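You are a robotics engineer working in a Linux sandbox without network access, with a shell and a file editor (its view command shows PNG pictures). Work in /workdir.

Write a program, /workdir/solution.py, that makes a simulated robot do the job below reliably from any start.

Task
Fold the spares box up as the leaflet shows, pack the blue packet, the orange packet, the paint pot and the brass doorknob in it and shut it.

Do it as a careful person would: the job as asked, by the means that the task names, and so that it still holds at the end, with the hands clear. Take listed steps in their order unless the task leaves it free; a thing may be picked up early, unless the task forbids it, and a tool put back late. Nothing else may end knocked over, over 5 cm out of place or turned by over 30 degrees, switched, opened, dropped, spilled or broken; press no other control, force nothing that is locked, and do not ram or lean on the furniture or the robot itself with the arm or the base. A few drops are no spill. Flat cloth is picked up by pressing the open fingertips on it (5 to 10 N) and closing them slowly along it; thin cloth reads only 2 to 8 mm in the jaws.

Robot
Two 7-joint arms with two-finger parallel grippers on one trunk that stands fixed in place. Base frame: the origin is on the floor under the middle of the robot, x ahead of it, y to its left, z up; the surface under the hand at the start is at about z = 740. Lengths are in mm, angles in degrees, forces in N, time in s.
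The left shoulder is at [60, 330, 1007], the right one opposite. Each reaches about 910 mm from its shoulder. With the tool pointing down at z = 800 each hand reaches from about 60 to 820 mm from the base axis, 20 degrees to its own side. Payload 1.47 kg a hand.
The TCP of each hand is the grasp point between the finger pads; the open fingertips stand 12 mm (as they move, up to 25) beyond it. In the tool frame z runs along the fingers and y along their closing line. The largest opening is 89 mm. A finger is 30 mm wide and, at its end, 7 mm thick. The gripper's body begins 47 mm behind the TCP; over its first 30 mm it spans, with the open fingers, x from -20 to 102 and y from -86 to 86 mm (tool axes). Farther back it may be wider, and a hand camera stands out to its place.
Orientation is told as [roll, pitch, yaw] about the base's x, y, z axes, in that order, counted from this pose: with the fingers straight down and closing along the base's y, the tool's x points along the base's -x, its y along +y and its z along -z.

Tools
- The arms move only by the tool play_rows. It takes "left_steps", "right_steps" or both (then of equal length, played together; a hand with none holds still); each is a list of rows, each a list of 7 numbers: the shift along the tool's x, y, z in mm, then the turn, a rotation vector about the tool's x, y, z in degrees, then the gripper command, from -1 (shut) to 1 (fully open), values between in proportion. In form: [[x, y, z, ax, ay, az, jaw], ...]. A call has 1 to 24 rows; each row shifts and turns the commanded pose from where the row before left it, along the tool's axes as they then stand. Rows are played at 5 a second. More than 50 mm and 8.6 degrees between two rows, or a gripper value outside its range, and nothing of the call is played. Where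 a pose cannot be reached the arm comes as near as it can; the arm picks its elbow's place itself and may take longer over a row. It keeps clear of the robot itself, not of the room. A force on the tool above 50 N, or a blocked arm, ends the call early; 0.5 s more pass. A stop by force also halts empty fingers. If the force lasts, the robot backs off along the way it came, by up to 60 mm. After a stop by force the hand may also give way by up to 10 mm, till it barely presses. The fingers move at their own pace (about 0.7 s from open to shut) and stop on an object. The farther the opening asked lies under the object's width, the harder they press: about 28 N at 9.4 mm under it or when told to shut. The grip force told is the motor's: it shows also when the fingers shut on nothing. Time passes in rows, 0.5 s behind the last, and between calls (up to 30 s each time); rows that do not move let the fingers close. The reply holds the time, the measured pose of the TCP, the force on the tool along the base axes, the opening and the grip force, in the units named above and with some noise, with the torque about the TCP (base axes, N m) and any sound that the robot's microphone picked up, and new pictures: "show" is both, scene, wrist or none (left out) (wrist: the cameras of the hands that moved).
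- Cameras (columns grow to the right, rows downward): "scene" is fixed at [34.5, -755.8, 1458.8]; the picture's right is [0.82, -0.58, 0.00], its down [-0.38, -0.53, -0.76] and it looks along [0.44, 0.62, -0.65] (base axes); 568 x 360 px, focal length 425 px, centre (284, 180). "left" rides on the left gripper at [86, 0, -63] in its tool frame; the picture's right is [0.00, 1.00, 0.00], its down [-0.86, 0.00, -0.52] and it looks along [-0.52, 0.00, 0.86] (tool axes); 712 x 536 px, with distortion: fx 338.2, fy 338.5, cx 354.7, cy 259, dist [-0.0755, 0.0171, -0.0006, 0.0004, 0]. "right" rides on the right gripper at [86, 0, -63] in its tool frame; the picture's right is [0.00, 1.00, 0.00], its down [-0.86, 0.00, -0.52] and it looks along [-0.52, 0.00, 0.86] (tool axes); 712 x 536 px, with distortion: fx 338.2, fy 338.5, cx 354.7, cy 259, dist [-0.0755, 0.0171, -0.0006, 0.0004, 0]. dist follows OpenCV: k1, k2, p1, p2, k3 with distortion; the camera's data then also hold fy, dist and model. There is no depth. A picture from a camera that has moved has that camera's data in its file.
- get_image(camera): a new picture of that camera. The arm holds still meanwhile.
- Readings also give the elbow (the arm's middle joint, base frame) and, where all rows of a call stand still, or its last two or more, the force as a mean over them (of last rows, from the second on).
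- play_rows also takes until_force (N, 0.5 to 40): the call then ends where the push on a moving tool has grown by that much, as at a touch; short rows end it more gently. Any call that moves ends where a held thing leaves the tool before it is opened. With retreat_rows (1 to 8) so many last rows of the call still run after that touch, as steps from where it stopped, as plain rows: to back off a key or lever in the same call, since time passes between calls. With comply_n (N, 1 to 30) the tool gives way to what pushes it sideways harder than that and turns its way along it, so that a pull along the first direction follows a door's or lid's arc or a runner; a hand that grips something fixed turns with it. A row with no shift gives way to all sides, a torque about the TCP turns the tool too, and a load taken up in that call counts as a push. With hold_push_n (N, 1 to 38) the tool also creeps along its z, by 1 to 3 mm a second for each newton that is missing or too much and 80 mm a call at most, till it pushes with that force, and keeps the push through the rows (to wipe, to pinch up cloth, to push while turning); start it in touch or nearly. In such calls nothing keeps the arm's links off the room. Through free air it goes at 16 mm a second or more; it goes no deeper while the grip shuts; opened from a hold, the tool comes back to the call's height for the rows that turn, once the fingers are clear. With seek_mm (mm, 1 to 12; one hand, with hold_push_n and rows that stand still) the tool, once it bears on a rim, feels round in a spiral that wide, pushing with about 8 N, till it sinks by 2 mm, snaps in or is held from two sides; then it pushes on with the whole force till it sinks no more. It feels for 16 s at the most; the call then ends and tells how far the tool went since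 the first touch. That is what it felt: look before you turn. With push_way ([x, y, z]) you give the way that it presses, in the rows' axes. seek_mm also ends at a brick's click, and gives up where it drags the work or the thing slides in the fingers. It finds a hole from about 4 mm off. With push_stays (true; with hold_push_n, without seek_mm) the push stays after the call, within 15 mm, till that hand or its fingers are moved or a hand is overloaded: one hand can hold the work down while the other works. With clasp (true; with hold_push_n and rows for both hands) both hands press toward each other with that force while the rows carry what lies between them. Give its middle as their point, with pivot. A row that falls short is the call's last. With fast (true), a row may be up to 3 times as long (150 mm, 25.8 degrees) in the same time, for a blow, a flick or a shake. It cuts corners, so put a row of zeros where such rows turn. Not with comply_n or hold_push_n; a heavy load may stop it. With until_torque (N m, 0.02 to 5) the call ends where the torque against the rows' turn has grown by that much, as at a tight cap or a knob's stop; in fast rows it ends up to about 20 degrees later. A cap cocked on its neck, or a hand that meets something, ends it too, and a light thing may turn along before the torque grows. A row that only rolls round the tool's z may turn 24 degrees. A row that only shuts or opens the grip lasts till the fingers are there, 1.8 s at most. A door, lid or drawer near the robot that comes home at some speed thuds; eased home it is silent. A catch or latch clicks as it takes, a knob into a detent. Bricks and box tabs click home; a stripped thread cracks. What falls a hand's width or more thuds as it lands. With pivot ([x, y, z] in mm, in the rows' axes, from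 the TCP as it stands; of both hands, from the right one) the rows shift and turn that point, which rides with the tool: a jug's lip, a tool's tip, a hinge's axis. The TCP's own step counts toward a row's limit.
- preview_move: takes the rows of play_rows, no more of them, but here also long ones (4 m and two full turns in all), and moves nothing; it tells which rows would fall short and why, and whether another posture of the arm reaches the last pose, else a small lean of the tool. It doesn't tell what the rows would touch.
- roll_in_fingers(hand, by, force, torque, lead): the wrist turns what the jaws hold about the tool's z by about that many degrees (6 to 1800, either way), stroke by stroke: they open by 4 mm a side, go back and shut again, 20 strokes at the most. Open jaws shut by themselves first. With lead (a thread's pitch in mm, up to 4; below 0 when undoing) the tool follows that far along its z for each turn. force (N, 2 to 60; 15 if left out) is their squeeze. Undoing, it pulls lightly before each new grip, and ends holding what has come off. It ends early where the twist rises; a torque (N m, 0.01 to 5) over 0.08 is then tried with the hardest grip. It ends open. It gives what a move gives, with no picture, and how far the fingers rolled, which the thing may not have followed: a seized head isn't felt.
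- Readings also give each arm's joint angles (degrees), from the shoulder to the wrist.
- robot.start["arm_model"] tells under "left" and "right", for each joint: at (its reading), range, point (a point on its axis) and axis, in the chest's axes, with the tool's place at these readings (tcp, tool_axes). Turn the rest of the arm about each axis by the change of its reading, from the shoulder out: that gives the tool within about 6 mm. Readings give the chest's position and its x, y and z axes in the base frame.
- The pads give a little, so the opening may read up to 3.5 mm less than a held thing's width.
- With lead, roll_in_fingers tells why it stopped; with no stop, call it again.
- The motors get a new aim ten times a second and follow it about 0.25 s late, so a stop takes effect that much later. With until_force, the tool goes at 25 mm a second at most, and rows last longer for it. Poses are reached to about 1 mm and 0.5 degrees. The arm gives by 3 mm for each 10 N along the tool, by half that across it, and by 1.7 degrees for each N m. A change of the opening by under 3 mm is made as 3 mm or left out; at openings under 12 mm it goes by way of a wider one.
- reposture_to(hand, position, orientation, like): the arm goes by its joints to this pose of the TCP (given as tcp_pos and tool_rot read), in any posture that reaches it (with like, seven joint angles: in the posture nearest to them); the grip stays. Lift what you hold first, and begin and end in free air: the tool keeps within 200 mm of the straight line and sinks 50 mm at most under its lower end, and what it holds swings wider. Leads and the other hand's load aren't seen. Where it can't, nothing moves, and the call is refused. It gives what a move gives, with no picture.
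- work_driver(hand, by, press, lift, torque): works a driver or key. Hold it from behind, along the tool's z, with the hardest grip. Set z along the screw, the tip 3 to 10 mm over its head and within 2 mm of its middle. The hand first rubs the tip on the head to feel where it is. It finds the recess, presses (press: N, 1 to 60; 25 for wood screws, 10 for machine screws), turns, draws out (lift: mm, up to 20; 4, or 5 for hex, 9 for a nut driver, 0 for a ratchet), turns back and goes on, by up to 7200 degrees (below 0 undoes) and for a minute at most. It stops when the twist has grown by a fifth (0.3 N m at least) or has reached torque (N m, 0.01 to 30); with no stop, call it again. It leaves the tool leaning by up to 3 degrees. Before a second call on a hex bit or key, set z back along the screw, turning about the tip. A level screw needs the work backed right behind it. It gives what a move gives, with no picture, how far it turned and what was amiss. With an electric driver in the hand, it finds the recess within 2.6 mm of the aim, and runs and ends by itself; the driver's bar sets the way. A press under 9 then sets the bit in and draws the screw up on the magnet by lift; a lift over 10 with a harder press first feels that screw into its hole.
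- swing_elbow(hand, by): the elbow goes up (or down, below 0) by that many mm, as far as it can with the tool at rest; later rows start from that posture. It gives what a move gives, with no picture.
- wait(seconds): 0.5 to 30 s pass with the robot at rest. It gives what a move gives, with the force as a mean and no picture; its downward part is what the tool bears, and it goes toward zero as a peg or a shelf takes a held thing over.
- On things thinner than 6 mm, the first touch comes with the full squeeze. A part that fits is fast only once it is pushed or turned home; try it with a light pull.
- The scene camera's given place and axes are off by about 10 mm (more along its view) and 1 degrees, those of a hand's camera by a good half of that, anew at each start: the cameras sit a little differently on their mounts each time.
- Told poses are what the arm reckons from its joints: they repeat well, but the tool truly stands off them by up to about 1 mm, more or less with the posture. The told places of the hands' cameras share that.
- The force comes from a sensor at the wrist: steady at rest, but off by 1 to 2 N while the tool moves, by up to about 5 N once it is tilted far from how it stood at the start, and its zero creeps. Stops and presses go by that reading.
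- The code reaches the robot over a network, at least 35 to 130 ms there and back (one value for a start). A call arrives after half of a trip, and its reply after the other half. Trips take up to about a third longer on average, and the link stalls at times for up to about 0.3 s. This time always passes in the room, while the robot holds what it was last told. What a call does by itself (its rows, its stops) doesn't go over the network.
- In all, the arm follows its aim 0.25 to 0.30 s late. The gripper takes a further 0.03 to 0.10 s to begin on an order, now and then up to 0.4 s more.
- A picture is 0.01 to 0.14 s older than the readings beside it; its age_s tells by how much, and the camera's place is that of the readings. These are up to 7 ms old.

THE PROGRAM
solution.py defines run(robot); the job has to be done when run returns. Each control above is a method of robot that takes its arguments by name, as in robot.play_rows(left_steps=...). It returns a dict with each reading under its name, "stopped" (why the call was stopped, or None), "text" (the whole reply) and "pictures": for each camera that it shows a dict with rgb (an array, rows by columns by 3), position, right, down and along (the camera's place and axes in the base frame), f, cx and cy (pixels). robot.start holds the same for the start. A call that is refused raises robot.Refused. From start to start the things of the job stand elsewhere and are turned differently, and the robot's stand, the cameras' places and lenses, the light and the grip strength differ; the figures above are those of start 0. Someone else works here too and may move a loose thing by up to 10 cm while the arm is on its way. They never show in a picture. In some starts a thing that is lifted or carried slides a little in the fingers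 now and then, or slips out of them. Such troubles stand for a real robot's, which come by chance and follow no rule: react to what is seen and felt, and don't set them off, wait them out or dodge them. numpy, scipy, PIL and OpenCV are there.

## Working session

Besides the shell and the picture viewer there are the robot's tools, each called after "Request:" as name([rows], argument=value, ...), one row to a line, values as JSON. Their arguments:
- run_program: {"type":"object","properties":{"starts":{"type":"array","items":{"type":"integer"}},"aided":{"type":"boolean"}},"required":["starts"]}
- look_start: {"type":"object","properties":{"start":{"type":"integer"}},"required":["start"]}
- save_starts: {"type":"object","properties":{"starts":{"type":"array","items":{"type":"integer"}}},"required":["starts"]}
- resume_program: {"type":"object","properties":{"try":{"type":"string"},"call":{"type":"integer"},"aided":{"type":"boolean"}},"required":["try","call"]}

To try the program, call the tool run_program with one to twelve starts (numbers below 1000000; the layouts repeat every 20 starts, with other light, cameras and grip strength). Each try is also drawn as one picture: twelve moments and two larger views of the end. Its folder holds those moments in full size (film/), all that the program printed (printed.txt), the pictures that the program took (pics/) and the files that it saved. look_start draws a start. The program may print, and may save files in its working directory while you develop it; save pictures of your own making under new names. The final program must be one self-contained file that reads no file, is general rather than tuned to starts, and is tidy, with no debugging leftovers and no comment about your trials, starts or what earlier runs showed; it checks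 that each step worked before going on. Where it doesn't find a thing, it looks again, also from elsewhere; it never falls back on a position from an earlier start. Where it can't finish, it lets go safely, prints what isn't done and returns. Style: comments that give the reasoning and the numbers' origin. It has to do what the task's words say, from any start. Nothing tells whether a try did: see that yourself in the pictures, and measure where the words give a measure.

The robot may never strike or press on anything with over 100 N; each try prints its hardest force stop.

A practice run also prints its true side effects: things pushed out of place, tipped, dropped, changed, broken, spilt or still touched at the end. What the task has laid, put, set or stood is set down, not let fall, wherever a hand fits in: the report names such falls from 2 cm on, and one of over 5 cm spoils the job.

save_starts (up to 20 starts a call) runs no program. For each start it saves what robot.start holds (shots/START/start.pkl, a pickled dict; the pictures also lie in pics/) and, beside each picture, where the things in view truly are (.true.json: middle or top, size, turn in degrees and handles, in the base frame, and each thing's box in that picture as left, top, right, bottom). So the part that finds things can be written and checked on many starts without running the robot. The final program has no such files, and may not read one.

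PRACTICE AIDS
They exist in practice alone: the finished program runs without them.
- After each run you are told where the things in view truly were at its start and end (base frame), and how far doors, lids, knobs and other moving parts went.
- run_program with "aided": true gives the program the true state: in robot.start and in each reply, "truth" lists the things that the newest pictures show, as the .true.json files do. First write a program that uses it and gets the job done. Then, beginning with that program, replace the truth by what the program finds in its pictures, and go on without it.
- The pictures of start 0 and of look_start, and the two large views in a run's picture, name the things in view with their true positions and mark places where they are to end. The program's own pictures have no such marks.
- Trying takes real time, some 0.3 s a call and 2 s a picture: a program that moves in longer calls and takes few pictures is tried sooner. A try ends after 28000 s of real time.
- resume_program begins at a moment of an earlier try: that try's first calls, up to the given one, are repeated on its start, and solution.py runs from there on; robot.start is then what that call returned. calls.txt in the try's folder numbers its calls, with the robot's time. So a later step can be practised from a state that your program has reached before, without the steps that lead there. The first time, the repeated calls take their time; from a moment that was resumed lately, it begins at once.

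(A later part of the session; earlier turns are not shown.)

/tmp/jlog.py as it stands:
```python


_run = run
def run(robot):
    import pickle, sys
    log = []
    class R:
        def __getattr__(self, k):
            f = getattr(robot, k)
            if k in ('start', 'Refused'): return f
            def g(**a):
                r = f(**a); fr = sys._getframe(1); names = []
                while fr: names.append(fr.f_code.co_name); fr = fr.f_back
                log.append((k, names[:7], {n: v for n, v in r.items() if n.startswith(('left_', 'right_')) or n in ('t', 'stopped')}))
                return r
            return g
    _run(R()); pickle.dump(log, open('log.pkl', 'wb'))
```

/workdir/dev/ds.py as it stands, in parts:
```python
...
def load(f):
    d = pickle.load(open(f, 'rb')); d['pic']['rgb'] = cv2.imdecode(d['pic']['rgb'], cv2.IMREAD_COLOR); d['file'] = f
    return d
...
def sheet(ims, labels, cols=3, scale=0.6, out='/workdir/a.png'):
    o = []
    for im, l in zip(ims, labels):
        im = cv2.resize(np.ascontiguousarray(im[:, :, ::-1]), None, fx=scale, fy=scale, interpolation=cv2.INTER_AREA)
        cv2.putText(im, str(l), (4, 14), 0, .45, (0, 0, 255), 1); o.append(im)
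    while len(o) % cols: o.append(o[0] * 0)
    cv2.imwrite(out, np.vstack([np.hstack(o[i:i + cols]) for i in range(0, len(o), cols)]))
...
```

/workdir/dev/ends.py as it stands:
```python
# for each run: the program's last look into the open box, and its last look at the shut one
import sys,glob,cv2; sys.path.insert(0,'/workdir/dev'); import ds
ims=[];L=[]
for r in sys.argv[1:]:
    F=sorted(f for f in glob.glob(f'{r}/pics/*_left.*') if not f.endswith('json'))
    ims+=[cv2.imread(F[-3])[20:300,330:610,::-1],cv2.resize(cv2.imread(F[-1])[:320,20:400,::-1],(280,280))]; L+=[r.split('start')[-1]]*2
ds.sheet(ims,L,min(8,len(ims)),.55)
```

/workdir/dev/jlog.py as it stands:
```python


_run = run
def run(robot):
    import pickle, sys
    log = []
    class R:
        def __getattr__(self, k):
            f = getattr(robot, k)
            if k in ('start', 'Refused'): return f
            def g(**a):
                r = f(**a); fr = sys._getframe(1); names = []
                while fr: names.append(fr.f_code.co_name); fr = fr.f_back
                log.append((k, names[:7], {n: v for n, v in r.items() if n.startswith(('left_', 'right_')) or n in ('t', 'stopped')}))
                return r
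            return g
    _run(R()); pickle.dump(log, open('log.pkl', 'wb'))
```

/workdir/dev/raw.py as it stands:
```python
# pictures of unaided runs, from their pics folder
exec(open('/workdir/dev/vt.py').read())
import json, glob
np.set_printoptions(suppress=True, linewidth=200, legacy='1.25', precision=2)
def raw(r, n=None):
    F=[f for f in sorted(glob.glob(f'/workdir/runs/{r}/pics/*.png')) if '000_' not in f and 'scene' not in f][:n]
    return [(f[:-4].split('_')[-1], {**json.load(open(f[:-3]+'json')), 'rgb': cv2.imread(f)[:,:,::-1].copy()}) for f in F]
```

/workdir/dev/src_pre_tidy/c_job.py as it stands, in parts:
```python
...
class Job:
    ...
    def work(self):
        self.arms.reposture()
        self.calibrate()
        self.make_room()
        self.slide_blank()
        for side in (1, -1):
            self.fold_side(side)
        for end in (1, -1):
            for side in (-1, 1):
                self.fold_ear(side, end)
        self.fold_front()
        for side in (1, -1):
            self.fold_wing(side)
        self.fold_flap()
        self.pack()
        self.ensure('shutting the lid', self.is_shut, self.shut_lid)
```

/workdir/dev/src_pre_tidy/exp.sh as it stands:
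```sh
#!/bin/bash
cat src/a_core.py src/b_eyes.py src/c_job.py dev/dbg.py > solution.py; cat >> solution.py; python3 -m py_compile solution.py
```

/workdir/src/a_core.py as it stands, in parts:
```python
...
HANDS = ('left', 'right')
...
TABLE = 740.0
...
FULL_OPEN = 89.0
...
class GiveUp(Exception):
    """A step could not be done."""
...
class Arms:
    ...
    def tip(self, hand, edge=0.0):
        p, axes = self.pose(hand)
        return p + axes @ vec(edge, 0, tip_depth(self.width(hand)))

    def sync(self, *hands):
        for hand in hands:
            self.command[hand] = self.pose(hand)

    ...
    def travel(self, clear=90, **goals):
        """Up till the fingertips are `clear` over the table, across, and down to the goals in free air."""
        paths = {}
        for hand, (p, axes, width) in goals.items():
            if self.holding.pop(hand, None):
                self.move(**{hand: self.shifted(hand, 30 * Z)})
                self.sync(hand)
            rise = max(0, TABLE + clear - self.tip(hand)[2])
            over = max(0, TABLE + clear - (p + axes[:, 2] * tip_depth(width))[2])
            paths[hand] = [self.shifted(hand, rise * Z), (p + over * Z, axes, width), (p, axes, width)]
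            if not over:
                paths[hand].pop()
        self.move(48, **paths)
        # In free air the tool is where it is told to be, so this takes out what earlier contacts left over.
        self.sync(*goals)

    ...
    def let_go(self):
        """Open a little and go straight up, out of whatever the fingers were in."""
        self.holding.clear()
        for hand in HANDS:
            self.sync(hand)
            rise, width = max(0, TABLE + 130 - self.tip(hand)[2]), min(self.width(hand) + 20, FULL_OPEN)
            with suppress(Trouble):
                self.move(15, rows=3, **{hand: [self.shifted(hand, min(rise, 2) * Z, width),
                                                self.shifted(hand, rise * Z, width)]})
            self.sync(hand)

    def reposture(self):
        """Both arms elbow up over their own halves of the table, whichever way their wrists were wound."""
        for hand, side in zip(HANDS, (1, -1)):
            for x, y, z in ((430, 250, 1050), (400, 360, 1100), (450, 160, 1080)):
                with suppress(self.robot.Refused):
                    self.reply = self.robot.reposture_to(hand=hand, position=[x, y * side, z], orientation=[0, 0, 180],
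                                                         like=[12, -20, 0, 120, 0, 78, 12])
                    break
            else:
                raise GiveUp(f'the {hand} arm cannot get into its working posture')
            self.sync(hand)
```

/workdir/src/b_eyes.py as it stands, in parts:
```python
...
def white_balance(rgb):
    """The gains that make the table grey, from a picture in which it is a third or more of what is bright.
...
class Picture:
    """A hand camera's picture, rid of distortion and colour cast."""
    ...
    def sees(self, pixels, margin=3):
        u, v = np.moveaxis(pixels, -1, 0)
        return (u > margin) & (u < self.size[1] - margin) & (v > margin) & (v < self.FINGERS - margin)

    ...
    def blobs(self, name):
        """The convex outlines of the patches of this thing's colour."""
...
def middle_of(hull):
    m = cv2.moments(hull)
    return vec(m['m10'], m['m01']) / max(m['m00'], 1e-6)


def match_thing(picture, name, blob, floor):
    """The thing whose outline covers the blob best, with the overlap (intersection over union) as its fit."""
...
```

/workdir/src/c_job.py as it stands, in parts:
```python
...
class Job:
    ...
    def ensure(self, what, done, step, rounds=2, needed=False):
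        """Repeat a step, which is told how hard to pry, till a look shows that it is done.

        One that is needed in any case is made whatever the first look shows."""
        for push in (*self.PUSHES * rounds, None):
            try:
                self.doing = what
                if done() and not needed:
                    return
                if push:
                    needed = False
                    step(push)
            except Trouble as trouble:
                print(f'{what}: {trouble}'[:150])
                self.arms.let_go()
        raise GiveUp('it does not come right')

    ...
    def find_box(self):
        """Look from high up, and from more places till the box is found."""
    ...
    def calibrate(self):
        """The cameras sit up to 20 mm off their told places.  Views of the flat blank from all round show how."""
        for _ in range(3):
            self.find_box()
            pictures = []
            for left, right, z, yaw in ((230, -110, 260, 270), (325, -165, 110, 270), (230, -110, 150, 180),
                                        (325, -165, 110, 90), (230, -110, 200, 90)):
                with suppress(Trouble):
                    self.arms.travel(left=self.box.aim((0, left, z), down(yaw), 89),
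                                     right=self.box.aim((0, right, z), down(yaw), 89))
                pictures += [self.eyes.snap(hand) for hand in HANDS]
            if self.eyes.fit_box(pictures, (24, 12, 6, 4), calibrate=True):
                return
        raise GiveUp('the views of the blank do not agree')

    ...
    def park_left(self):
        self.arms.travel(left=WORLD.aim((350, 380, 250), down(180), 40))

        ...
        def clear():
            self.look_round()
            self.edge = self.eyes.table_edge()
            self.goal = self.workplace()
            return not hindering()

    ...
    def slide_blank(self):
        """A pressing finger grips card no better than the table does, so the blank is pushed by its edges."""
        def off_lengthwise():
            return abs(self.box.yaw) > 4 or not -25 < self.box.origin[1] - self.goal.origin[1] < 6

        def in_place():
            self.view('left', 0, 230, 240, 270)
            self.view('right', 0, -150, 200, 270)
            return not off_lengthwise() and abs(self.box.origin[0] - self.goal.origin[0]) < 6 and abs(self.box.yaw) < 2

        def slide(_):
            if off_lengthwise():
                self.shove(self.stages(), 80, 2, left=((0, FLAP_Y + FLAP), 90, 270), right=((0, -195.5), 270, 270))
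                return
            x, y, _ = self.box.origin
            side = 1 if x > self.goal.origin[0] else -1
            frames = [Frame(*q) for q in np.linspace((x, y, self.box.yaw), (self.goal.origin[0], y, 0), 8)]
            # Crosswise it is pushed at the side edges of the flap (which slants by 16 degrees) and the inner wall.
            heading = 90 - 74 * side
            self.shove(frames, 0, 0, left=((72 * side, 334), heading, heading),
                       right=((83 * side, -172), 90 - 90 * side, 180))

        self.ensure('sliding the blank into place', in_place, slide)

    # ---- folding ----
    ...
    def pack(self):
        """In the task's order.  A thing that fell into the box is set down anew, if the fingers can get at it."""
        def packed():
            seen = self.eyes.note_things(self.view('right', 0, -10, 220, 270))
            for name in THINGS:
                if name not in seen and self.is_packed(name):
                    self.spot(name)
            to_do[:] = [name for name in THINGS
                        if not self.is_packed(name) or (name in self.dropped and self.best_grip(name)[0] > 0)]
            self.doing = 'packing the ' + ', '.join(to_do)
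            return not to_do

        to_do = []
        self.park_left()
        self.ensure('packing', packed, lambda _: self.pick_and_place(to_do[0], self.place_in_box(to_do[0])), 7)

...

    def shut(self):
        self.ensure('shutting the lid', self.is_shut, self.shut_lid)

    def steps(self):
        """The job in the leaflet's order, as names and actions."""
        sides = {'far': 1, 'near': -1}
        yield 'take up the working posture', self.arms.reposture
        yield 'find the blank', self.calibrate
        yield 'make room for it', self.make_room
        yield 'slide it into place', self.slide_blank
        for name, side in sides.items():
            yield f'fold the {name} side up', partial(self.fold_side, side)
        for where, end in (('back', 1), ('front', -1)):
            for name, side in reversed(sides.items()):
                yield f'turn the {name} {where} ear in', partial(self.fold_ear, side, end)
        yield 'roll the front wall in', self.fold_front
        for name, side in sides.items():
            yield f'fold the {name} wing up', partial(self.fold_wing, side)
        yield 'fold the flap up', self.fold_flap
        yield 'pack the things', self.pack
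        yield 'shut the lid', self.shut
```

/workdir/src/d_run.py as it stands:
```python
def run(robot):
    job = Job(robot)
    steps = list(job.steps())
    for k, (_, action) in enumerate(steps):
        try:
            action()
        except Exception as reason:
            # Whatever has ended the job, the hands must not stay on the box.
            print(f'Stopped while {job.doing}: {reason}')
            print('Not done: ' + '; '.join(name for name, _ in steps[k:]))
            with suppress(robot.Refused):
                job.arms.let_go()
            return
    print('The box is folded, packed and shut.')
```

```bash
cd /workdir; python3 - <<'EOF'
import re
def sub(f,a,b):
    s=open(f).read(); assert s.count(a)==1,(f,a,s.count(a)); open(f,'w').write(s.replace(a,b))
sub('src/a_core.py','''        """Open a little and go straight up, out of whatever the fingers were in."""
        self.holding.clear()
        for hand in HANDS:
            self.sync(hand)
            rise, width = max(0, TABLE + 130 - self.tip(hand)[2]), min(self.width(hand) + 20, FULL_OPEN)
''','''        """Open a little and go straight up, out of whatever the fingers were in, and as high as a lid stands ajar."""
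        self.holding.clear()
        for hand in HANDS:
            self.sync(hand)
            rise, width = max(0, TABLE + 220 - self.tip(hand)[2]), min(self.width(hand) + 20, FULL_OPEN)
''')
sub('src/a_core.py','''        """Both arms elbow up over their own halves of the table, whichever way their wrists were wound."""
        for hand, side in zip(HANDS, (1, -1)):
''','''        """Both arms elbow up over their own halves of the table, whichever way their wrists were wound.

        An arm picks its elbow's place itself, and over many moves that wanders, also into the other arm's way.  So
        this comes before each stretch of two-handed work, and after any trouble."""
        self.let_go()
        for hand, side in zip(HANDS, (1, -1)):
''')
sub('src/a_core.py','''                    break
            else:
                raise GiveUp(f'the {hand} arm cannot get into its working posture')
            self.sync(hand)
''','''                    break
            self.sync(hand)
''')
sub('src/c_job.py','''                print(f'{what}: {trouble}'[:150])
                self.arms.let_go()
''','''                print(f'{what}: {trouble}'[:150])
                self.arms.reposture()
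''')
sub('src/c_job.py','''show how."""
        for _ in range(3):
            self.find_box()
''','''show how."""
        for _ in range(3):
            self.arms.reposture()
            self.find_box()
''')
sub('src/c_job.py','''        yield 'take up the working posture', self.arms.reposture
''','')
sub('src/c_job.py','''        self.ensure('sliding the blank into place', in_place, slide)
''','''        self.arms.reposture()
        self.ensure('sliding the blank into place', in_place, slide)
        self.arms.reposture()
''')
sub('src/c_job.py','''        def packed():
            seen =''','''        def packed():
            self.park_left()
            seen =''')
sub('src/c_job.py','''        to_do = []
        self.park_left()
''','''        to_do = []
''')
sub('src/c_job.py','''    def shut(self):
''','''    def shut(self):
        self.arms.reposture()
''')
EOF
cat > src/build.sh <<'EOF'
#!/bin/bash
cd /workdir; cat src/a_core.py src/b_eyes.py src/c_job.py src/d_run.py "$@" > solution.py; python3 -m py_compile solution.py; awk 'length>120{print "long", FNR}' solution.py; wc -l solution.py
EOF
chmod +x src/build.sh; src/build.sh dev/jlog.py
```

```text
long 1374
1377 solution.py
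```

Request:
run_program(starts=[2878,3016,3105,3213])

```text
start 2878: the program ran to its end; ended at 785 s after 407 calls; force stops 0; side effects: none; picture: runs/075_start2878/film.png
truly, at the start (base frame, mm): spares box middle [349.0, 135.0, 741.0], turned 0.0 degrees; blue packet middle [279.0, -123.0, 751.0], turned -144.0 degrees; spares box inside top [349.0, 136.0, 743.0], turned 0.0 degrees; orange packet middle [334.0, -225.0, 752.0], turned 112.0 degrees; paint pot middle [584.0, -5.0, 758.0], turned 165.0 degrees; brass doorknob middle [359.0, -305.0, 755.0], turned 105.0 degrees; spares box right front ear middle [458.0, 16.0, 741.0], turned to -0.0 degrees (shut 90.0, open 0.0); spares box right side middle [460.0, 134.0, 741.0], turned to 0.0 degrees (shut 90.0, open 0.0); spares box front wall middle [348.0, 19.0, 741.0], turned to -0.0 degrees (shut 90.0, open 0.0); spares box wall top middle [348.0, -9.0, 741.0], turned to -0.0 degrees (shut 90.0, open 0.0); spares box inner wall middle [347.0, -36.0, 741.0], turned to 0.0 degrees (shut 90.0, open 0.0); spares box right back ear middle [460.0, 249.0, 741.0], turned to 0.0 degrees (shut 90.0, open 0.0); spares box back wall middle [350.0, 250.0, 741.0], turned to -0.0 degrees (shut 90.0, open 0.0); spares box left front ear middle [237.0, 18.0, 741.0], turned to -0.0 degrees (shut 90.0, open 0.0); spares box left side middle [238.0, 136.0, 741.0], turned to 0.0 degrees (shut 90.0, open 0.0); spares box left back ear middle [239.0, 251.0, 741.0], turned to 0.0 degrees (shut 90.0, open 0.0)
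truly, at the end (base frame, mm): spares box middle [370.0, -67.0, 741.0], turned 1.0 degrees; spares box inside top [370.0, -65.0, 743.0], turned 1.0 degrees; spares box right lid wing middle [450.0, -62.0, 770.0], turned to 97.1 degrees (shut 90.0, open 0.0); spares box right side middle [457.0, -66.0, 766.0], turned to 90.2 degrees (shut 90.0, open 0.0); spares box lid middle [370.0, -60.0, 789.0], turned to 92.9 degrees (shut 90.0, open 0.0); spares box wall top middle [371.0, -155.0, 790.0], turned to 90.5 degrees (shut 90.0, open 0.0); spares box right front ear middle [428.0, -154.0, 765.0], turned to 89.6 degrees (shut 90.0, open 0.0); spares box lid flap middle [371.0, -147.0, 769.0], turned to 86.7 degrees (shut 90.0, open 0.0); spares box inner wall middle [371.0, -151.0, 766.0], turned to 88.6 degrees (shut 90.0, open 0.0); spares box front wall middle [371.0, -159.0, 766.0], turned to 89.4 degrees (shut 90.0, open 0.0); spares box back wall middle [369.0, 26.0, 766.0], turned to 87.4 degrees (shut 90.0, open 0.0); spares box left lid wing middle [290.0, -64.0, 770.0], turned to 96.5 degrees (shut 90.0, open 0.0); spares box left side middle [284.0, -68.0, 766.0], turned to 91.3 degrees (shut 90.0, open 0.0)
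truly, parts that move: spares box right front ear turns from 90 (shut) to 0 (open) degrees: -0 at the start, -70.3 to 157.1 on the way, 89.6 at the end; spares box right side turns from 90 (shut) to 0 (open) degrees: 0 at the start, 0 to 158.4 on the way, 90.2 at the end; spares box front wall turns from 90 (shut) to 0 (open) degrees: -0 at the start, -0 to 90.6 on the way, 89.4 at the end; spares box wall top turns from 90 (shut) to 0 (open) degrees: -0 at the start, -0 to 98.6 on the way, 90.5 at the end; spares box inner wall turns from 90 (shut) to 0 (open) degrees: 0 at the start, 0 to 109.2 on the way, 88.6 at the end; spares box right back ear turns from 90 (shut) to 0 (open) degrees: 0 at the start, -70.3 to 156.4 on the way, 89.4 at the end; spares box back wall turns from 90 (shut) to 0 (open) degrees: -0 at the start, -0.1 to 90.5 on the way, 87.4 at the end; spares box left front ear turns from 90 (shut) to 0 (open) degrees: -0 at the start, -73.8 to 157.3 on the way, 89.6 at the end
making room for the blank: stopped in row 8 (right hand): the held thing left the tool; the commanded pose is now the measured one
The box is folded, packed and shut.

start 3016: the program ran to its end; ended at 768 s after 406 calls; force stops 0; side effects: none; picture: runs/075_start3016/film.png
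truly, at the start (base frame, mm): spares box middle [448.0, -17.0, 741.0], turned 21.0 degrees; blue packet middle [481.0, -375.0, 751.0], turned 169.0 degrees; spares box inside top [447.0, -16.0, 743.0], turned 21.0 degrees; orange packet middle [652.0, -366.0, 752.0], turned 74.0 degrees; paint pot middle [406.0, -273.0, 758.0], turned -6.0 degrees; brass doorknob middle [499.0, -309.0, 755.0], turned 31.0 degrees; spares box right side middle [551.0, 23.0, 741.0], turned to 0.0 degrees (shut 90.0, open 0.0); spares box back wall middle [405.0, 91.0, 741.0], turned to -0.0 degrees (shut 90.0, open 0.0); spares box front wall middle [490.0, -125.0, 741.0], turned to -0.0 degrees (shut 90.0, open 0.0); spares box left side middle [345.0, -57.0, 741.0], turned to 0.0 degrees (shut 90.0, open 0.0); spares box right back ear middle [509.0, 130.0, 741.0], turned to 0.0 degrees (shut 90.0, open 0.0); spares box wall top middle [500.0, -151.0, 741.0], turned to -0.0 degrees (shut 90.0, open 0.0); spares box right front ear middle [593.0, -86.0, 741.0], turned to -0.0 degrees (shut 90.0, open 0.0); spares box left back ear middle [303.0, 50.0, 741.0], turned to 0.0 degrees (shut 90.0, open 0.0); spares box inner wall middle [510.0, -176.0, 741.0], turned to 0.0 degrees (shut 90.0, open 0.0); spares box left front ear middle [387.0, -167.0, 741.0], turned to -0.0 degrees (shut 90.0, open 0.0)
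truly, at the end (base frame, mm): spares box middle [401.0, -55.0, 741.0], turned 1.0 degrees; spares box inside top [401.0, -53.0, 743.0], turned 1.0 degrees; spares box right lid wing middle [481.0, -49.0, 771.0], turned to 97.3 degrees (shut 90.0, open 0.0); spares box right side middle [488.0, -53.0, 766.0], turned to 90.1 degrees (shut 90.0, open 0.0); spares box lid middle [401.0, -48.0, 789.0], turned to 92.6 degrees (shut 90.0, open 0.0); spares box wall top middle [403.0, -143.0, 789.0], turned to 91.2 degrees (shut 90.0, open 0.0); spares box right front ear middle [460.0, -142.0, 765.0], turned to 89.6 degrees (shut 90.0, open 0.0); spares box right back ear middle [459.0, 35.0, 765.0], turned to 89.7 degrees (shut 90.0, open 0.0); spares box lid flap middle [403.0, -135.0, 770.0], turned to 87.0 degrees (shut 90.0, open 0.0); spares box inner wall middle [403.0, -140.0, 766.0], turned to 88.0 degrees (shut 90.0, open 0.0); spares box front wall middle [403.0, -147.0, 766.0], turned to 89.4 degrees (shut 90.0, open 0.0); spares box back wall middle [400.0, 38.0, 766.0], turned to 87.4 degrees (shut 90.0, open 0.0); spares box left lid wing middle [322.0, -53.0, 771.0], turned to 98.1 degrees (shut 90.0, open 0.0); spares box left side middle [315.0, -57.0, 766.0], turned to 90.0 degrees (shut 90.0, open 0.0); spares box leaflet middle [764.0, 152.0, 873.0], turned -97.0 degrees
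truly, parts that move: spares box right side turns from 90 (shut) to 0 (open) degrees: 0 at the start, 0 to 158.1 on the way, 90.1 at the end; spares box back wall turns from 90 (shut) to 0 (open) degrees: -0 at the start, -0.1 to 90.5 on the way, 87.4 at the end; spares box front wall turns from 90 (shut) to 0 (open) degrees: -0 at the start, -0 to 90.6 on the way, 89.4 at the end; spares box left side turns from 90 (shut) to 0 (open) degrees: 0 at the start, 0 to 158.7 on the way, 90 at the end; spares box right back ear turns from 90 (shut) to 0 (open) degrees: 0 at the start, -69.4 to 156.4 on the way, 89.7 at the end; spares box wall top turns from 90 (shut) to 0 (open) degrees: -0 at the start, -0 to 98.5 on the way, 91.2 at the end; spares box right front ear turns from 90 (shut) to 0 (open) degrees: -0 at the start, -69.5 to 157.5 on the way, 89.6 at the end; spares box left back ear turns from 90 (shut) to 0 (open) degrees: 0 at the start, -71.6 to 158.2 on the way, 89.7 at the end
packing: the grip is empty
The box is folded, packed and shut.

start 3105: the program ran to its end; ended at 790 s after 425 calls; force stops 0; side effects: none; picture: runs/075_start3105/film.png
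truly, at the start (base frame, mm): spares box middle [340.0, 207.0, 741.0], turned -1.0 degrees; blue packet middle [424.0, -98.0, 751.0], turned -25.0 degrees; spares box inside top [340.0, 209.0, 743.0], turned -1.0 degrees; orange packet middle [509.0, -213.0, 752.0], turned 174.0 degrees; paint pot middle [317.0, -47.0, 758.0], turned 171.0 degrees; brass doorknob middle [257.0, -86.0, 755.0], turned 62.0 degrees; spares box leaflet middle [632.0, 421.0, 873.0], turned -80.0 degrees; spares box right back ear middle [452.0, 321.0, 741.0], turned to 0.0 degrees (shut 90.0, open 0.0); spares box right lid wing middle [444.0, 435.0, 741.0], turned to 0.0 degrees (shut 90.0, open 0.0); spares box right side middle [451.0, 205.0, 741.0], turned to 0.0 degrees (shut 90.0, open 0.0); spares box back wall middle [341.0, 323.0, 741.0], turned to -0.0 degrees (shut 90.0, open 0.0); spares box lid middle [343.0, 433.0, 741.0], turned to 0.0 degrees (shut 90.0, open 0.0); spares box right front ear middle [449.0, 88.0, 741.0], turned to -0.0 degrees (shut 90.0, open 0.0); spares box inner wall middle [338.0, 37.0, 741.0], turned to 0.0 degrees (shut 90.0, open 0.0); spares box wall top middle [338.0, 64.0, 741.0], turned to -0.0 degrees (shut 90.0, open 0.0); spares box lid flap middle [344.0, 539.0, 741.0], turned to 0.0 degrees (shut 90.0, open 0.0)
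truly, at the end (base frame, mm): spares box middle [374.0, -70.0, 741.0], turned 0.0 degrees; spares box inside top [374.0, -68.0, 743.0], turned 0.0 degrees; spares box right lid wing middle [453.0, -66.0, 771.0], turned to 97.2 degrees (shut 90.0, open 0.0); spares box right side middle [460.0, -70.0, 766.0], turned to 89.6 degrees (shut 90.0, open 0.0); spares box lid middle [374.0, -63.0, 789.0], turned to 92.6 degrees (shut 90.0, open 0.0); spares box wall top middle [373.0, -158.0, 789.0], turned to 92.6 degrees (shut 90.0, open 0.0); spares box right front ear middle [431.0, -159.0, 766.0], turned to 89.6 degrees (shut 90.0, open 0.0); spares box right back ear middle [434.0, 18.0, 766.0], turned to 89.4 degrees (shut 90.0, open 0.0); spares box lid flap middle [373.0, -150.0, 770.0], turned to 87.0 degrees (shut 90.0, open 0.0); spares box inner wall middle [373.0, -154.0, 766.0], turned to 86.5 degrees (shut 90.0, open 0.0); spares box front wall middle [373.0, -162.0, 766.0], turned to 89.4 degrees (shut 90.0, open 0.0); spares box back wall middle [374.0, 23.0, 766.0], turned to 87.4 degrees (shut 90.0, open 0.0); spares box left lid wing middle [294.0, -65.0, 771.0], turned to 96.0 degrees (shut 90.0, open 0.0); spares box left side middle [288.0, -69.0, 766.0], turned to 91.0 degrees (shut 90.0, open 0.0); blue work shorts middle [862.0, -150.0, 743.0], its own corners (two of the hem, then the upper outer ends) [[1100.0, -467.0, 747.0], [1100.0, 167.0, 747.0], [620.0, 48.0, 747.0], [621.0, -345.0, 751.0]], the middle of its top edge [620.0, -150.0, 742.0], 100% lying open
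truly, parts that move: spares box right back ear turns from 90 (shut) to 0 (open) degrees: 0 at the start, -68 to 156.8 on the way, 89.4 at the end; spares box right lid wing turns from 90 (shut) to 0 (open) degrees: 0 at the start, 0 to 167.5 on the way, 97.2 at the end; spares box right side turns from 90 (shut) to 0 (open) degrees: 0 at the start, 0 to 157.7 on the way, 89.6 at the end; spares box back wall turns from 90 (shut) to 0 (open) degrees: -0 at the start, -0.1 to 90.5 on the way, 87.4 at the end; spares box lid turns from 90 (shut) to 0 (open) degrees: 0 at the start, 0 to 92.6 on the way, 92.6 at the end; spares box right front ear turns from 90 (shut) to 0 (open) degrees: -0 at the start, -68.1 to 155.9 on the way, 89.6 at the end; spares box inner wall turns from 90 (shut) to 0 (open) degrees: 0 at the start, 0 to 99.1 on the way, 86.5 at the end; spares box wall top turns from 90 (shut) to 0 (open) degrees: -0 at the start, -0 to 98.7 on the way, 92.6 at the end
making room for the blank: stopped in row 5 (right hand): the held thing left the tool; the commanded pose is now the measured one
The box is folded, packed and shut.

start 3213: the program ran to its end; ended at 893 s after 472 calls; force stops 0; side effects: none; picture: runs/075_start3213/film.png
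truly, at the start (base frame, mm): spares box middle [386.0, 21.0, 741.0], turned -28.0 degrees; blue packet middle [297.0, -275.0, 751.0], turned -37.0 degrees; spares box inside top [387.0, 22.0, 743.0], turned -28.0 degrees; orange packet middle [396.0, -316.0, 752.0], turned -40.0 degrees; paint pot middle [446.0, -419.0, 758.0], turned 16.0 degrees; brass doorknob middle [564.0, -181.0, 755.0], turned 78.0 degrees; spares box right side middle [483.0, -32.0, 741.0], turned to 0.0 degrees (shut 90.0, open 0.0); spares box right back ear middle [538.0, 70.0, 741.0], turned to 0.0 degrees (shut 90.0, open 0.0); spares box back wall middle [441.0, 123.0, 741.0], turned to -0.0 degrees (shut 90.0, open 0.0); spares box right front ear middle [428.0, -135.0, 741.0], turned to -0.0 degrees (shut 90.0, open 0.0); spares box front wall middle [331.0, -81.0, 741.0], turned to -0.0 degrees (shut 90.0, open 0.0); spares box left side middle [289.0, 73.0, 741.0], turned to 0.0 degrees (shut 90.0, open 0.0); spares box left back ear middle [343.0, 174.0, 741.0], turned to 0.0 degrees (shut 90.0, open 0.0); spares box right lid wing middle [583.0, 175.0, 741.0], turned to 0.0 degrees (shut 90.0, open 0.0); spares box lid middle [493.0, 220.0, 741.0], turned to 0.0 degrees (shut 90.0, open 0.0); spares box wall top middle [318.0, -105.0, 741.0], turned to -0.0 degrees (shut 90.0, open 0.0)
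truly, at the end (base frame, mm): spares box middle [396.0, -63.0, 741.0], turned 0.0 degrees; spares box inside top [396.0, -61.0, 743.0], turned 0.0 degrees; spares box right lid wing middle [476.0, -59.0, 771.0], turned to 98.1 degrees (shut 90.0, open 0.0); spares box right side middle [483.0, -63.0, 766.0], turned to 90.5 degrees (shut 90.0, open 0.0); spares box lid middle [396.0, -56.0, 789.0], turned to 92.7 degrees (shut 90.0, open 0.0); spares box wall top middle [397.0, -152.0, 789.0], turned to 92.1 degrees (shut 90.0, open 0.0); spares box right front ear middle [454.0, -152.0, 765.0], turned to 89.6 degrees (shut 90.0, open 0.0); spares box right back ear middle [456.0, 25.0, 765.0], turned to 89.4 degrees (shut 90.0, open 0.0); spares box lid flap middle [397.0, -143.0, 769.0], turned to 86.9 degrees (shut 90.0, open 0.0); spares box inner wall middle [397.0, -148.0, 766.0], turned to 87.0 degrees (shut 90.0, open 0.0); spares box front wall middle [397.0, -155.0, 766.0], turned to 89.4 degrees (shut 90.0, open 0.0); spares box back wall middle [396.0, 30.0, 766.0], turned to 87.4 degrees (shut 90.0, open 0.0); spares box left lid wing middle [317.0, -59.0, 771.0], turned to 97.0 degrees (shut 90.0, open 0.0); spares box left side middle [310.0, -63.0, 766.0], turned to 90.0 degrees (shut 90.0, open 0.0); spares box leaflet middle [719.0, 283.0, 873.0], turned -83.0 degrees
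truly, parts that move: spares box right side turns from 90 (shut) to 0 (open) degrees: 0 at the start, 0 to 158 on the way, 90.5 at the end; spares box right back ear turns from 90 (shut) to 0 (open) degrees: 0 at the start, -69 to 156.3 on the way, 89.4 at the end; spares box back wall turns from 90 (shut) to 0 (open) degrees: -0 at the start, -0.1 to 90.5 on the way, 87.4 at the end; spares box right front ear turns from 90 (shut) to 0 (open) degrees: -0 at the start, -69.1 to 158.9 on the way, 89.6 at the end; spares box front wall turns from 90 (shut) to 0 (open) degrees: -0 at the start, -0 to 90.6 on the way, 89.4 at the end; spares box left side turns from 90 (shut) to 0 (open) degrees: 0 at the start, 0 to 158.8 on the way, 90 at the end; spares box left back ear turns from 90 (shut) to 0 (open) degrees: 0 at the start, -71.9 to 157.8 on the way, 89.4 at the end; spares box right lid wing turns from 90 (shut) to 0 (open) degrees: 0 at the start, 0 to 169.2 on the way, 98.1 at the end
making room for the blank: stopped in row 6 (right hand): the held thing left the tool; the commanded pose is now the measured one
packing: stopped in row 5 (right hand): the held thing left the tool; the commanded pose is now the measured one
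packing: stopped in row 15 (right hand): the held thing left the tool; the commanded pose is now the measured one
packing: stopped in row 6 (right hand): the held thing left the tool; the commanded pose is now the measured one
The box is folded, packed and shut.
```

```bash
cd /workdir; python3 dev/swivel.py 075_start2878 075_start3016 075_start3105 075_start3213; python3 - <<'EOF'
import pickle,sys; sys.path.insert(0,'dev'); from swivel import *
np.set_printoptions(suppress=True,linewidth=200)
for r in ('075_start2878','075_start3105','075_start3213'):
    L=pickle.load(open(f'runs/{r}/log.pkl','rb'))
    for i,(k,n,d) in enumerate(L):
        if d.get('stopped') and 'held' in d['stopped'] and 'carry' in n:
            prev=[x for x in L[:i] if 'right_width' in x[2]][-2:]
            print(r,i,n[2:4],[(p[2]['right_width'],p[2]['right_grip_force']) for p in prev],d['right_width'],d['right_grip_force'],np.round(d['right_tcp_pos']))
EOF
```

```text
075_start2878 35 ['carry', 'pick_and_place'] [(60.1, 0.1), (33.2, 23.3)] 24.0 0.0 [ 360. -366.  816.]
075_start3105 35 ['carry', 'pick_and_place'] [(68.0, 0.1), (41.6, 8.6)] 36.7 0.0 [ 509. -288.  816.]
075_start3213 55 ['carry', 'pick_and_place'] [(60.0, 0.1), (32.8, 18.1)] 24.0 0.0 [ 565. -267.  816.]
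075_start3213 320 ['carry', 'pick_and_place'] [(66.4, 0.1), (39.6, 8.4)] 35.6 0.1 [ 326. -434.  831.]
075_start3213 379 ['carry', 'pick_and_place'] [(60.0, 0.0), (33.2, 19.1)] 24.0 0.1 [ 395. -222.  831.]
075_start3213 402 ['carry', 'pick_and_place'] [(60.0, 0.0), (33.6, 18.6)] 24.0 0.0 [ 370. -220.  832.]
```

View /workdir/a.png

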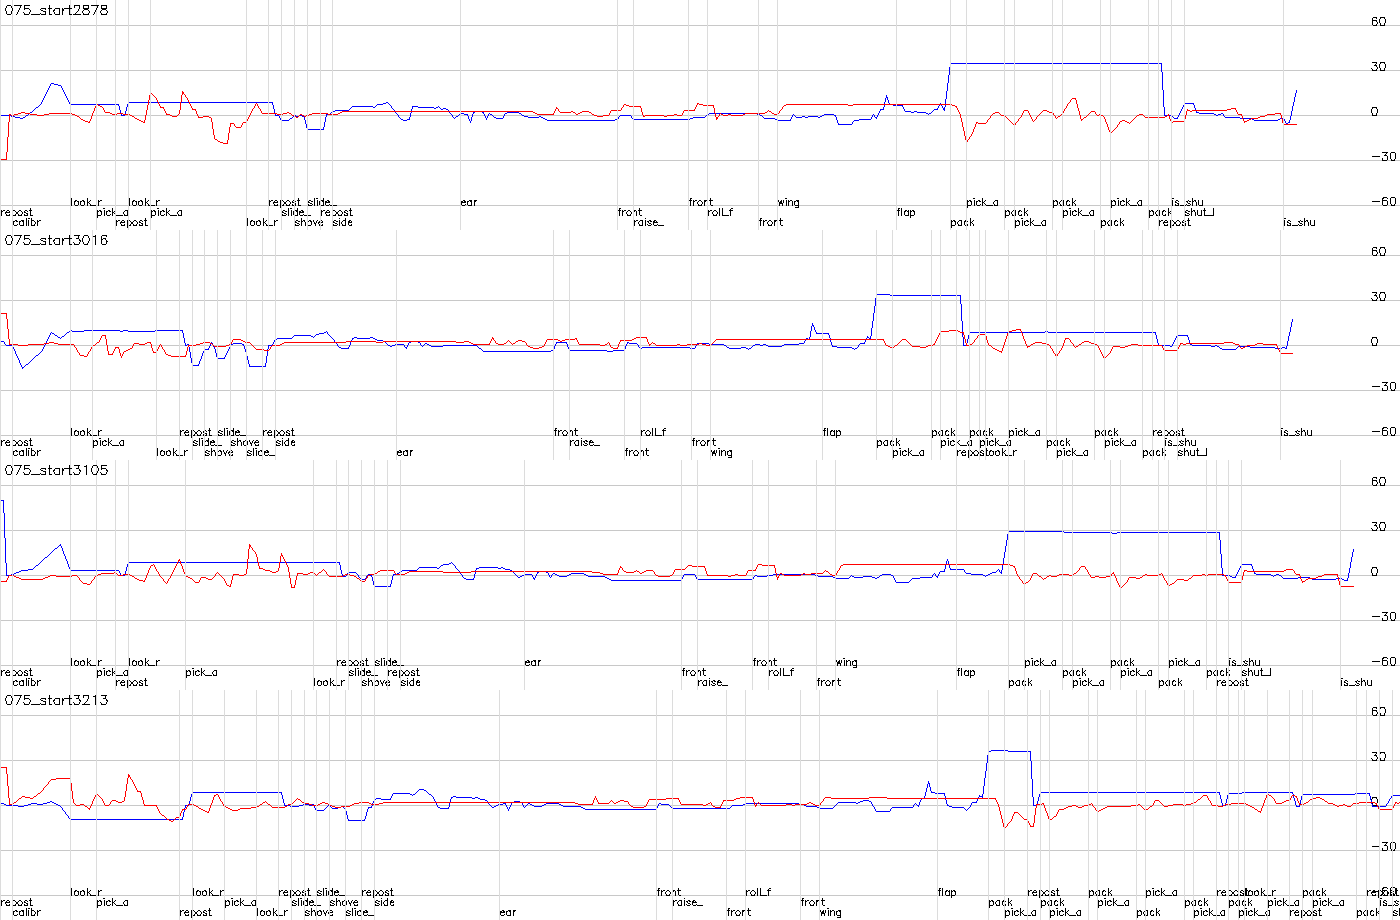

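```bash
cd /workdir; src/build.sh; cp solution.py dev/solution_v3.py; python3 dev/ends.py $(ls -d runs/072_* | grep -v 2878) runs/075_*
```

```text
1360 solution.py
```

View /workdir/a.png

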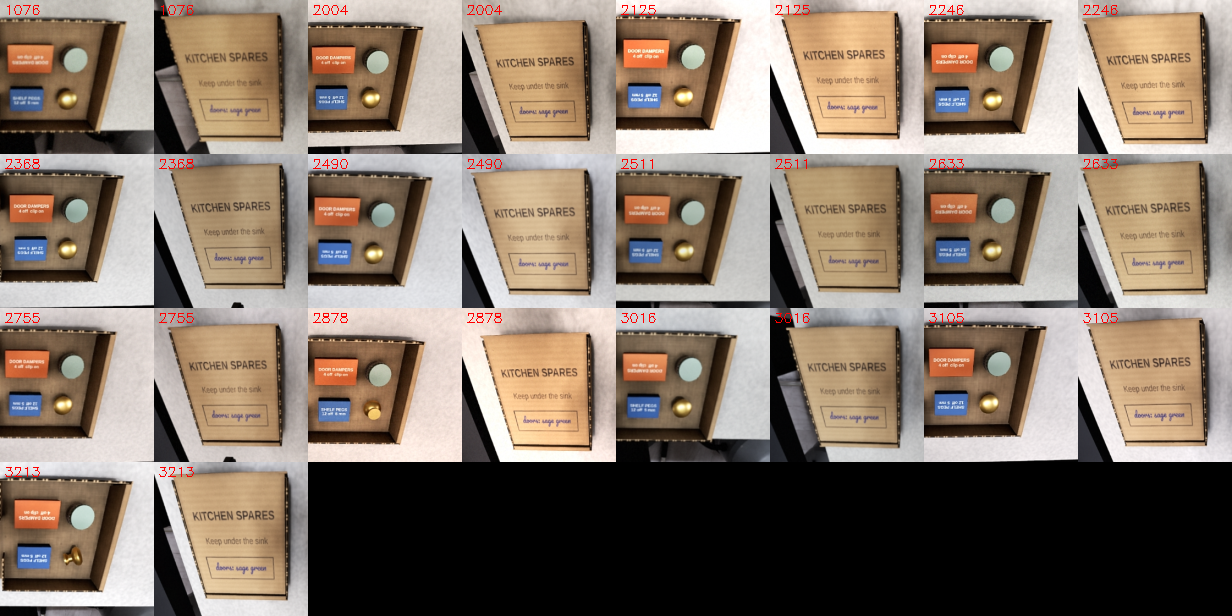

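```bash
cd /workdir; cat > dev/knob3.py <<'EOF'
exec(open('/workdir/dev/raw.py').read())
ims=[];L=[]
for r in sys.argv[1:]:
    R=[d for h,d in raw(r) if h=='right']
    g=white_balance(R[0]['rgb'][:305])
    for k,d in enumerate(R):
        if k<6: continue
        p=Picture(d,np.zeros(7),g)
        bl=[b for b in p.blobs('brass doorknob') if p.sees(b,2).all()]
        fits=[(match_thing(p,'brass doorknob',b,0).fit,b) for b in bl]
        if fits:
            f,b=max(fits,key=lambda x:x[0])
            if f>.37:
                im=np.clip(p.rgb-8,0,255).astype('u1'); cv2.polylines(im,[b.astype('i4')],True,(0,255,0))
                ims.append(cv2.getRectSubPix(im,(120,120),tuple(map(float,middle_of(b))))); L.append(f'{k} {f:.2f} z{d["position"][2]-740:.0f}')
ds.sheet(ims,L,11,1)
EOF
python3 dev/knob3.py 075_start2878 075_start3213
```

```text
(no output)
```

View /workdir/a.png

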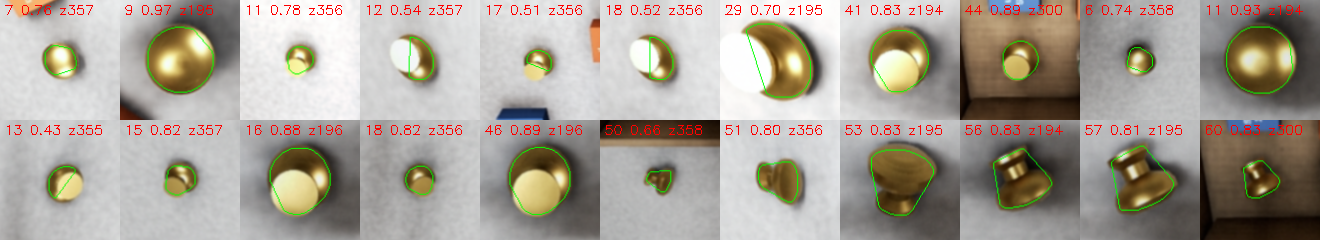

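Request:
run_program(starts=[10018,10120,10241,10362,10483,10507,10629,10752,10874,10997])

```text
start 10018: the program ran to its end; ended at 751 s after 404 calls; force stops 0; side effects: none; picture: runs/076_start10018/film.png
truly, at the start (base frame, mm): spares box middle [349.0, 135.0, 741.0], turned 0.0 degrees; blue packet middle [279.0, -123.0, 751.0], turned -144.0 degrees; spares box inside top [349.0, 136.0, 743.0], turned 0.0 degrees; orange packet middle [334.0, -225.0, 752.0], turned 112.0 degrees; paint pot middle [584.0, -5.0, 758.0], turned 165.0 degrees; brass doorknob middle [359.0, -305.0, 755.0], turned 105.0 degrees; spares box right side middle [460.0, 134.0, 741.0], turned to 0.0 degrees (shut 90.0, open 0.0); spares box right front ear middle [458.0, 16.0, 741.0], turned to -0.0 degrees (shut 90.0, open 0.0); spares box right back ear middle [460.0, 249.0, 741.0], turned to 0.0 degrees (shut 90.0, open 0.0); spares box front wall middle [348.0, 19.0, 741.0], turned to -0.0 degrees (shut 90.0, open 0.0); spares box back wall middle [350.0, 250.0, 741.0], turned to -0.0 degrees (shut 90.0, open 0.0); spares box wall top middle [348.0, -9.0, 741.0], turned to -0.0 degrees (shut 90.0, open 0.0); spares box inner wall middle [347.0, -36.0, 741.0], turned to 0.0 degrees (shut 90.0, open 0.0); spares box left side middle [238.0, 136.0, 741.0], turned to 0.0 degrees (shut 90.0, open 0.0); spares box left front ear middle [237.0, 18.0, 741.0], turned to -0.0 degrees (shut 90.0, open 0.0); spares box right lid wing middle [452.0, 363.0, 741.0], turned to 0.0 degrees (shut 90.0, open 0.0)
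truly, at the end (base frame, mm): spares box middle [374.0, -73.0, 741.0], turned 0.0 degrees; spares box inside top [374.0, -72.0, 743.0], turned 0.0 degrees; spares box right lid wing middle [453.0, -70.0, 771.0], turned to 97.2 degrees (shut 90.0, open 0.0); spares box right side middle [460.0, -74.0, 766.0], turned to 90.3 degrees (shut 90.0, open 0.0); spares box lid middle [374.0, -66.0, 789.0], turned to 92.7 degrees (shut 90.0, open 0.0); spares box wall top middle [373.0, -162.0, 790.0], turned to 89.9 degrees (shut 90.0, open 0.0); spares box right back ear middle [433.0, 15.0, 765.0], turned to 89.4 degrees (shut 90.0, open 0.0); spares box lid flap middle [373.0, -154.0, 770.0], turned to 87.0 degrees (shut 90.0, open 0.0); spares box inner wall middle [373.0, -158.0, 766.0], turned to 89.3 degrees (shut 90.0, open 0.0); spares box front wall middle [373.0, -165.0, 766.0], turned to 89.4 degrees (shut 90.0, open 0.0); spares box back wall middle [374.0, 19.0, 766.0], turned to 87.4 degrees (shut 90.0, open 0.0); spares box left lid wing middle [294.0, -69.0, 771.0], turned to 96.7 degrees (shut 90.0, open 0.0); spares box left side middle [287.0, -73.0, 766.0], turned to 91.0 degrees (shut 90.0, open 0.0); blue work shorts middle [862.0, -150.0, 743.0], its own corners (two of the hem, then the upper outer ends) [[1100.0, -467.0, 747.0], [1100.0, 167.0, 747.0], [620.0, 48.0, 747.0], [621.0, -345.0, 751.0]], the middle of its top edge [620.0, -150.0, 742.0], 100% lying open
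truly, parts that move: spares box right side turns from 90 (shut) to 0 (open) degrees: 0 at the start, 0 to 158.4 on the way, 90.3 at the end; spares box right front ear turns from 90 (shut) to 0 (open) degrees: -0 at the start, -70.5 to 157.2 on the way, 89.6 at the end; spares box right back ear turns from 90 (shut) to 0 (open) degrees: 0 at the start, -70.4 to 157.3 on the way, 89.4 at the end; spares box front wall turns from 90 (shut) to 0 (open) degrees: -0 at the start, -0 to 90.6 on the way, 89.4 at the end; spares box back wall turns from 90 (shut) to 0 (open) degrees: -0 at the start, -0.1 to 90.5 on the way, 87.4 at the end; spares box wall top turns from 90 (shut) to 0 (open) degrees: -0 at the start, -0 to 98.7 on the way, 89.9 at the end; spares box inner wall turns from 90 (shut) to 0 (open) degrees: 0 at the start, 0 to 109.6 on the way, 89.3 at the end; spares box left side turns from 90 (shut) to 0 (open) degrees: 0 at the start, 0 to 158.3 on the way, 91 at the end
The box is folded, packed and shut.

start 10120: the program ran to its end; ended at 789 s after 409 calls; force stops 0; side effects: none; picture: runs/076_start10120/film.png
truly, at the start (base frame, mm): spares box middle [424.0, -71.0, 741.0], turned 11.0 degrees; blue packet middle [622.0, -232.0, 751.0], turned 94.0 degrees; spares box inside top [424.0, -70.0, 743.0], turned 11.0 degrees; orange packet middle [368.0, -450.0, 752.0], turned 44.0 degrees; paint pot middle [613.0, -321.0, 758.0], turned -11.0 degrees; brass doorknob middle [423.0, -282.0, 755.0], turned -98.0 degrees; spares box back wall middle [401.0, 42.0, 741.0], turned to -0.0 degrees (shut 90.0, open 0.0); spares box right back ear middle [510.0, 63.0, 741.0], turned to 0.0 degrees (shut 90.0, open 0.0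); spares box right side middle [532.0, -49.0, 741.0], turned to 0.0 degrees (shut 90.0, open 0.0); spares box lid middle [379.0, 151.0, 741.0], turned to 0.0 degrees (shut 90.0, open 0.0); spares box right lid wing middle [478.0, 174.0, 741.0], turned to 0.0 degrees (shut 90.0, open 0.0); spares box left back ear middle [293.0, 20.0, 741.0], turned to 0.0 degrees (shut 90.0, open 0.0); spares box left side middle [315.0, -93.0, 741.0], turned to 0.0 degrees (shut 90.0, open 0.0); spares box front wall middle [447.0, -185.0, 741.0], turned to -0.0 degrees (shut 90.0, open 0.0); spares box right front ear middle [555.0, -165.0, 741.0], turned to -0.0 degrees (shut 90.0, open 0.0); spares box left lid wing middle [280.0, 134.0, 741.0], turned to 0.0 degrees (shut 90.0, open 0.0)
truly, at the end (base frame, mm): spares box middle [408.0, -52.0, 741.0], turned -1.0 degrees; spares box inside top [408.0, -51.0, 743.0], turned -1.0 degrees; spares box right lid wing middle [488.0, -49.0, 770.0], turned to 97.6 degrees (shut 90.0, open 0.0); spares box right side middle [494.0, -53.0, 766.0], turned to 90.3 degrees (shut 90.0, open 0.0); spares box lid middle [408.0, -45.0, 789.0], turned to 92.9 degrees (shut 90.0, open 0.0); spares box wall top middle [407.0, -141.0, 790.0], turned to 88.9 degrees (shut 90.0, open 0.0); spares box right front ear middle [464.0, -141.0, 765.0], turned to 89.6 degrees (shut 90.0, open 0.0); spares box right back ear middle [468.0, 36.0, 765.0], turned to 89.4 degrees (shut 90.0, open 0.0); spares box lid flap middle [407.0, -133.0, 769.0], turned to 86.7 degrees (shut 90.0, open 0.0); spares box inner wall middle [407.0, -137.0, 766.0], turned to 90.2 degrees (shut 90.0, open 0.0); spares box front wall middle [407.0, -144.0, 766.0], turned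 to 89.4 degrees (shut 90.0, open 0.0); spares box back wall middle [409.0, 40.0, 766.0], turned to 87.4 degrees (shut 90.0, open 0.0); spares box left lid wing middle [329.0, -47.0, 770.0], turned to 98.9 degrees (shut 90.0, open 0.0); spares box left side middle [322.0, -51.0, 766.0], turned to 90.4 degrees (shut 90.0, open 0.0); spares box leaflet middle [735.0, 200.0, 873.0], turned -88.0 degrees
truly, parts that move: spares box back wall turns from 90 (shut) to 0 (open) degrees: -0 at the start, -0.1 to 90.5 on the way, 87.4 at the end; spares box right back ear turns from 90 (shut) to 0 (open) degrees: 0 at the start, -70 to 156.6 on the way, 89.4 at the end; spares box right side turns from 90 (shut) to 0 (open) degrees: 0 at the start, 0 to 158.3 on the way, 90.3 at the end; spares box lid turns from 90 (shut) to 0 (open) degrees: 0 at the start, -0.1 to 92.9 on the way, 92.9 at the end; spares box right lid wing turns from 90 (shut) to 0 (open) degrees: 0 at the start, 0 to 168.2 on the way, 97.6 at the end; spares box left back ear turns from 90 (shut) to 0 (open) degrees: 0 at the start, -73.2 to 156.1 on the way, 89.4 at the end; spares box left side turns from 90 (shut) to 0 (open) degrees: 0 at the start, 0 to 159.2 on the way, 90.4 at the end; spares box front wall turns from 90 (shut) to 0 (open) degrees: -0 at the start, -0 to 90.7 on the way, 89.4 at the end
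The box is folded, packed and shut.

start 10241: the program ran to its end; ended at 763 s after 406 calls; force stops 0; side effects: none; picture: runs/076_start10241/film.png
truly, at the start (base frame, mm): spares box middle [384.0, -38.0, 741.0], turned 16.0 degrees; blue packet middle [607.0, -370.0, 751.0], turned 95.0 degrees; spares box inside top [384.0, -37.0, 743.0], turned 16.0 degrees; orange packet middle [577.0, -211.0, 752.0], turned 144.0 degrees; paint pot middle [505.0, -300.0, 758.0], turned 154.0 degrees; brass doorknob middle [416.0, -390.0, 755.0], turned 128.0 degrees; spares box right side middle [490.0, -7.0, 741.0], turned to 0.0 degrees (shut 90.0, open 0.0); spares box right back ear middle [458.0, 103.0, 741.0], turned to 0.0 degrees (shut 90.0, open 0.0); spares box right front ear middle [523.0, -120.0, 741.0], turned to -0.0 degrees (shut 90.0, open 0.0); spares box back wall middle [352.0, 73.0, 741.0], turned to -0.0 degrees (shut 90.0, open 0.0); spares box front wall middle [417.0, -149.0, 741.0], turned to -0.0 degrees (shut 90.0, open 0.0); spares box wall top middle [424.0, -176.0, 741.0], turned to -0.0 degrees (shut 90.0, open 0.0); spares box right lid wing middle [417.0, 210.0, 741.0], turned to 0.0 degrees (shut 90.0, open 0.0); spares box inner wall middle [432.0, -202.0, 741.0], turned to 0.0 degrees (shut 90.0, open 0.0); spares box left side middle [278.0, -69.0, 741.0], turned to 0.0 degrees (shut 90.0, open 0.0); spares box lid middle [321.0, 179.0, 741.0], turned to 0.0 degrees (shut 90.0, open 0.0)
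truly, at the end (base frame, mm): spares box middle [399.0, -59.0, 741.0], turned 1.0 degrees; spares box inside top [398.0, -58.0, 743.0], turned 1.0 degrees; spares box right lid wing middle [478.0, -54.0, 770.0], turned to 98.3 degrees (shut 90.0, open 0.0); spares box right side middle [485.0, -58.0, 766.0], turned to 89.7 degrees (shut 90.0, open 0.0); spares box lid middle [398.0, -52.0, 789.0], turned to 93.0 degrees (shut 90.0, open 0.0); spares box wall top middle [400.0, -148.0, 789.0], turned to 91.1 degrees (shut 90.0, open 0.0); spares box right front ear middle [457.0, -147.0, 766.0], turned to 89.6 degrees (shut 90.0, open 0.0); spares box right back ear middle [457.0, 30.0, 766.0], turned to 89.4 degrees (shut 90.0, open 0.0); spares box lid flap middle [400.0, -140.0, 769.0], turned to 86.7 degrees (shut 90.0, open 0.0); spares box inner wall middle [400.0, -144.0, 766.0], turned to 88.0 degrees (shut 90.0, open 0.0); spares box front wall middle [400.0, -151.0, 766.0], turned to 89.4 degrees (shut 90.0, open 0.0); spares box back wall middle [397.0, 33.0, 766.0], turned to 87.4 degrees (shut 90.0, open 0.0); spares box left lid wing middle [318.0, -56.0, 770.0], turned to 95.2 degrees (shut 90.0, open 0.0); spares box left side middle [312.0, -61.0, 766.0], turned to 91.0 degrees (shut 90.0, open 0.0); spares box leaflet middle [680.0, 309.0, 873.0], turned -87.0 degrees
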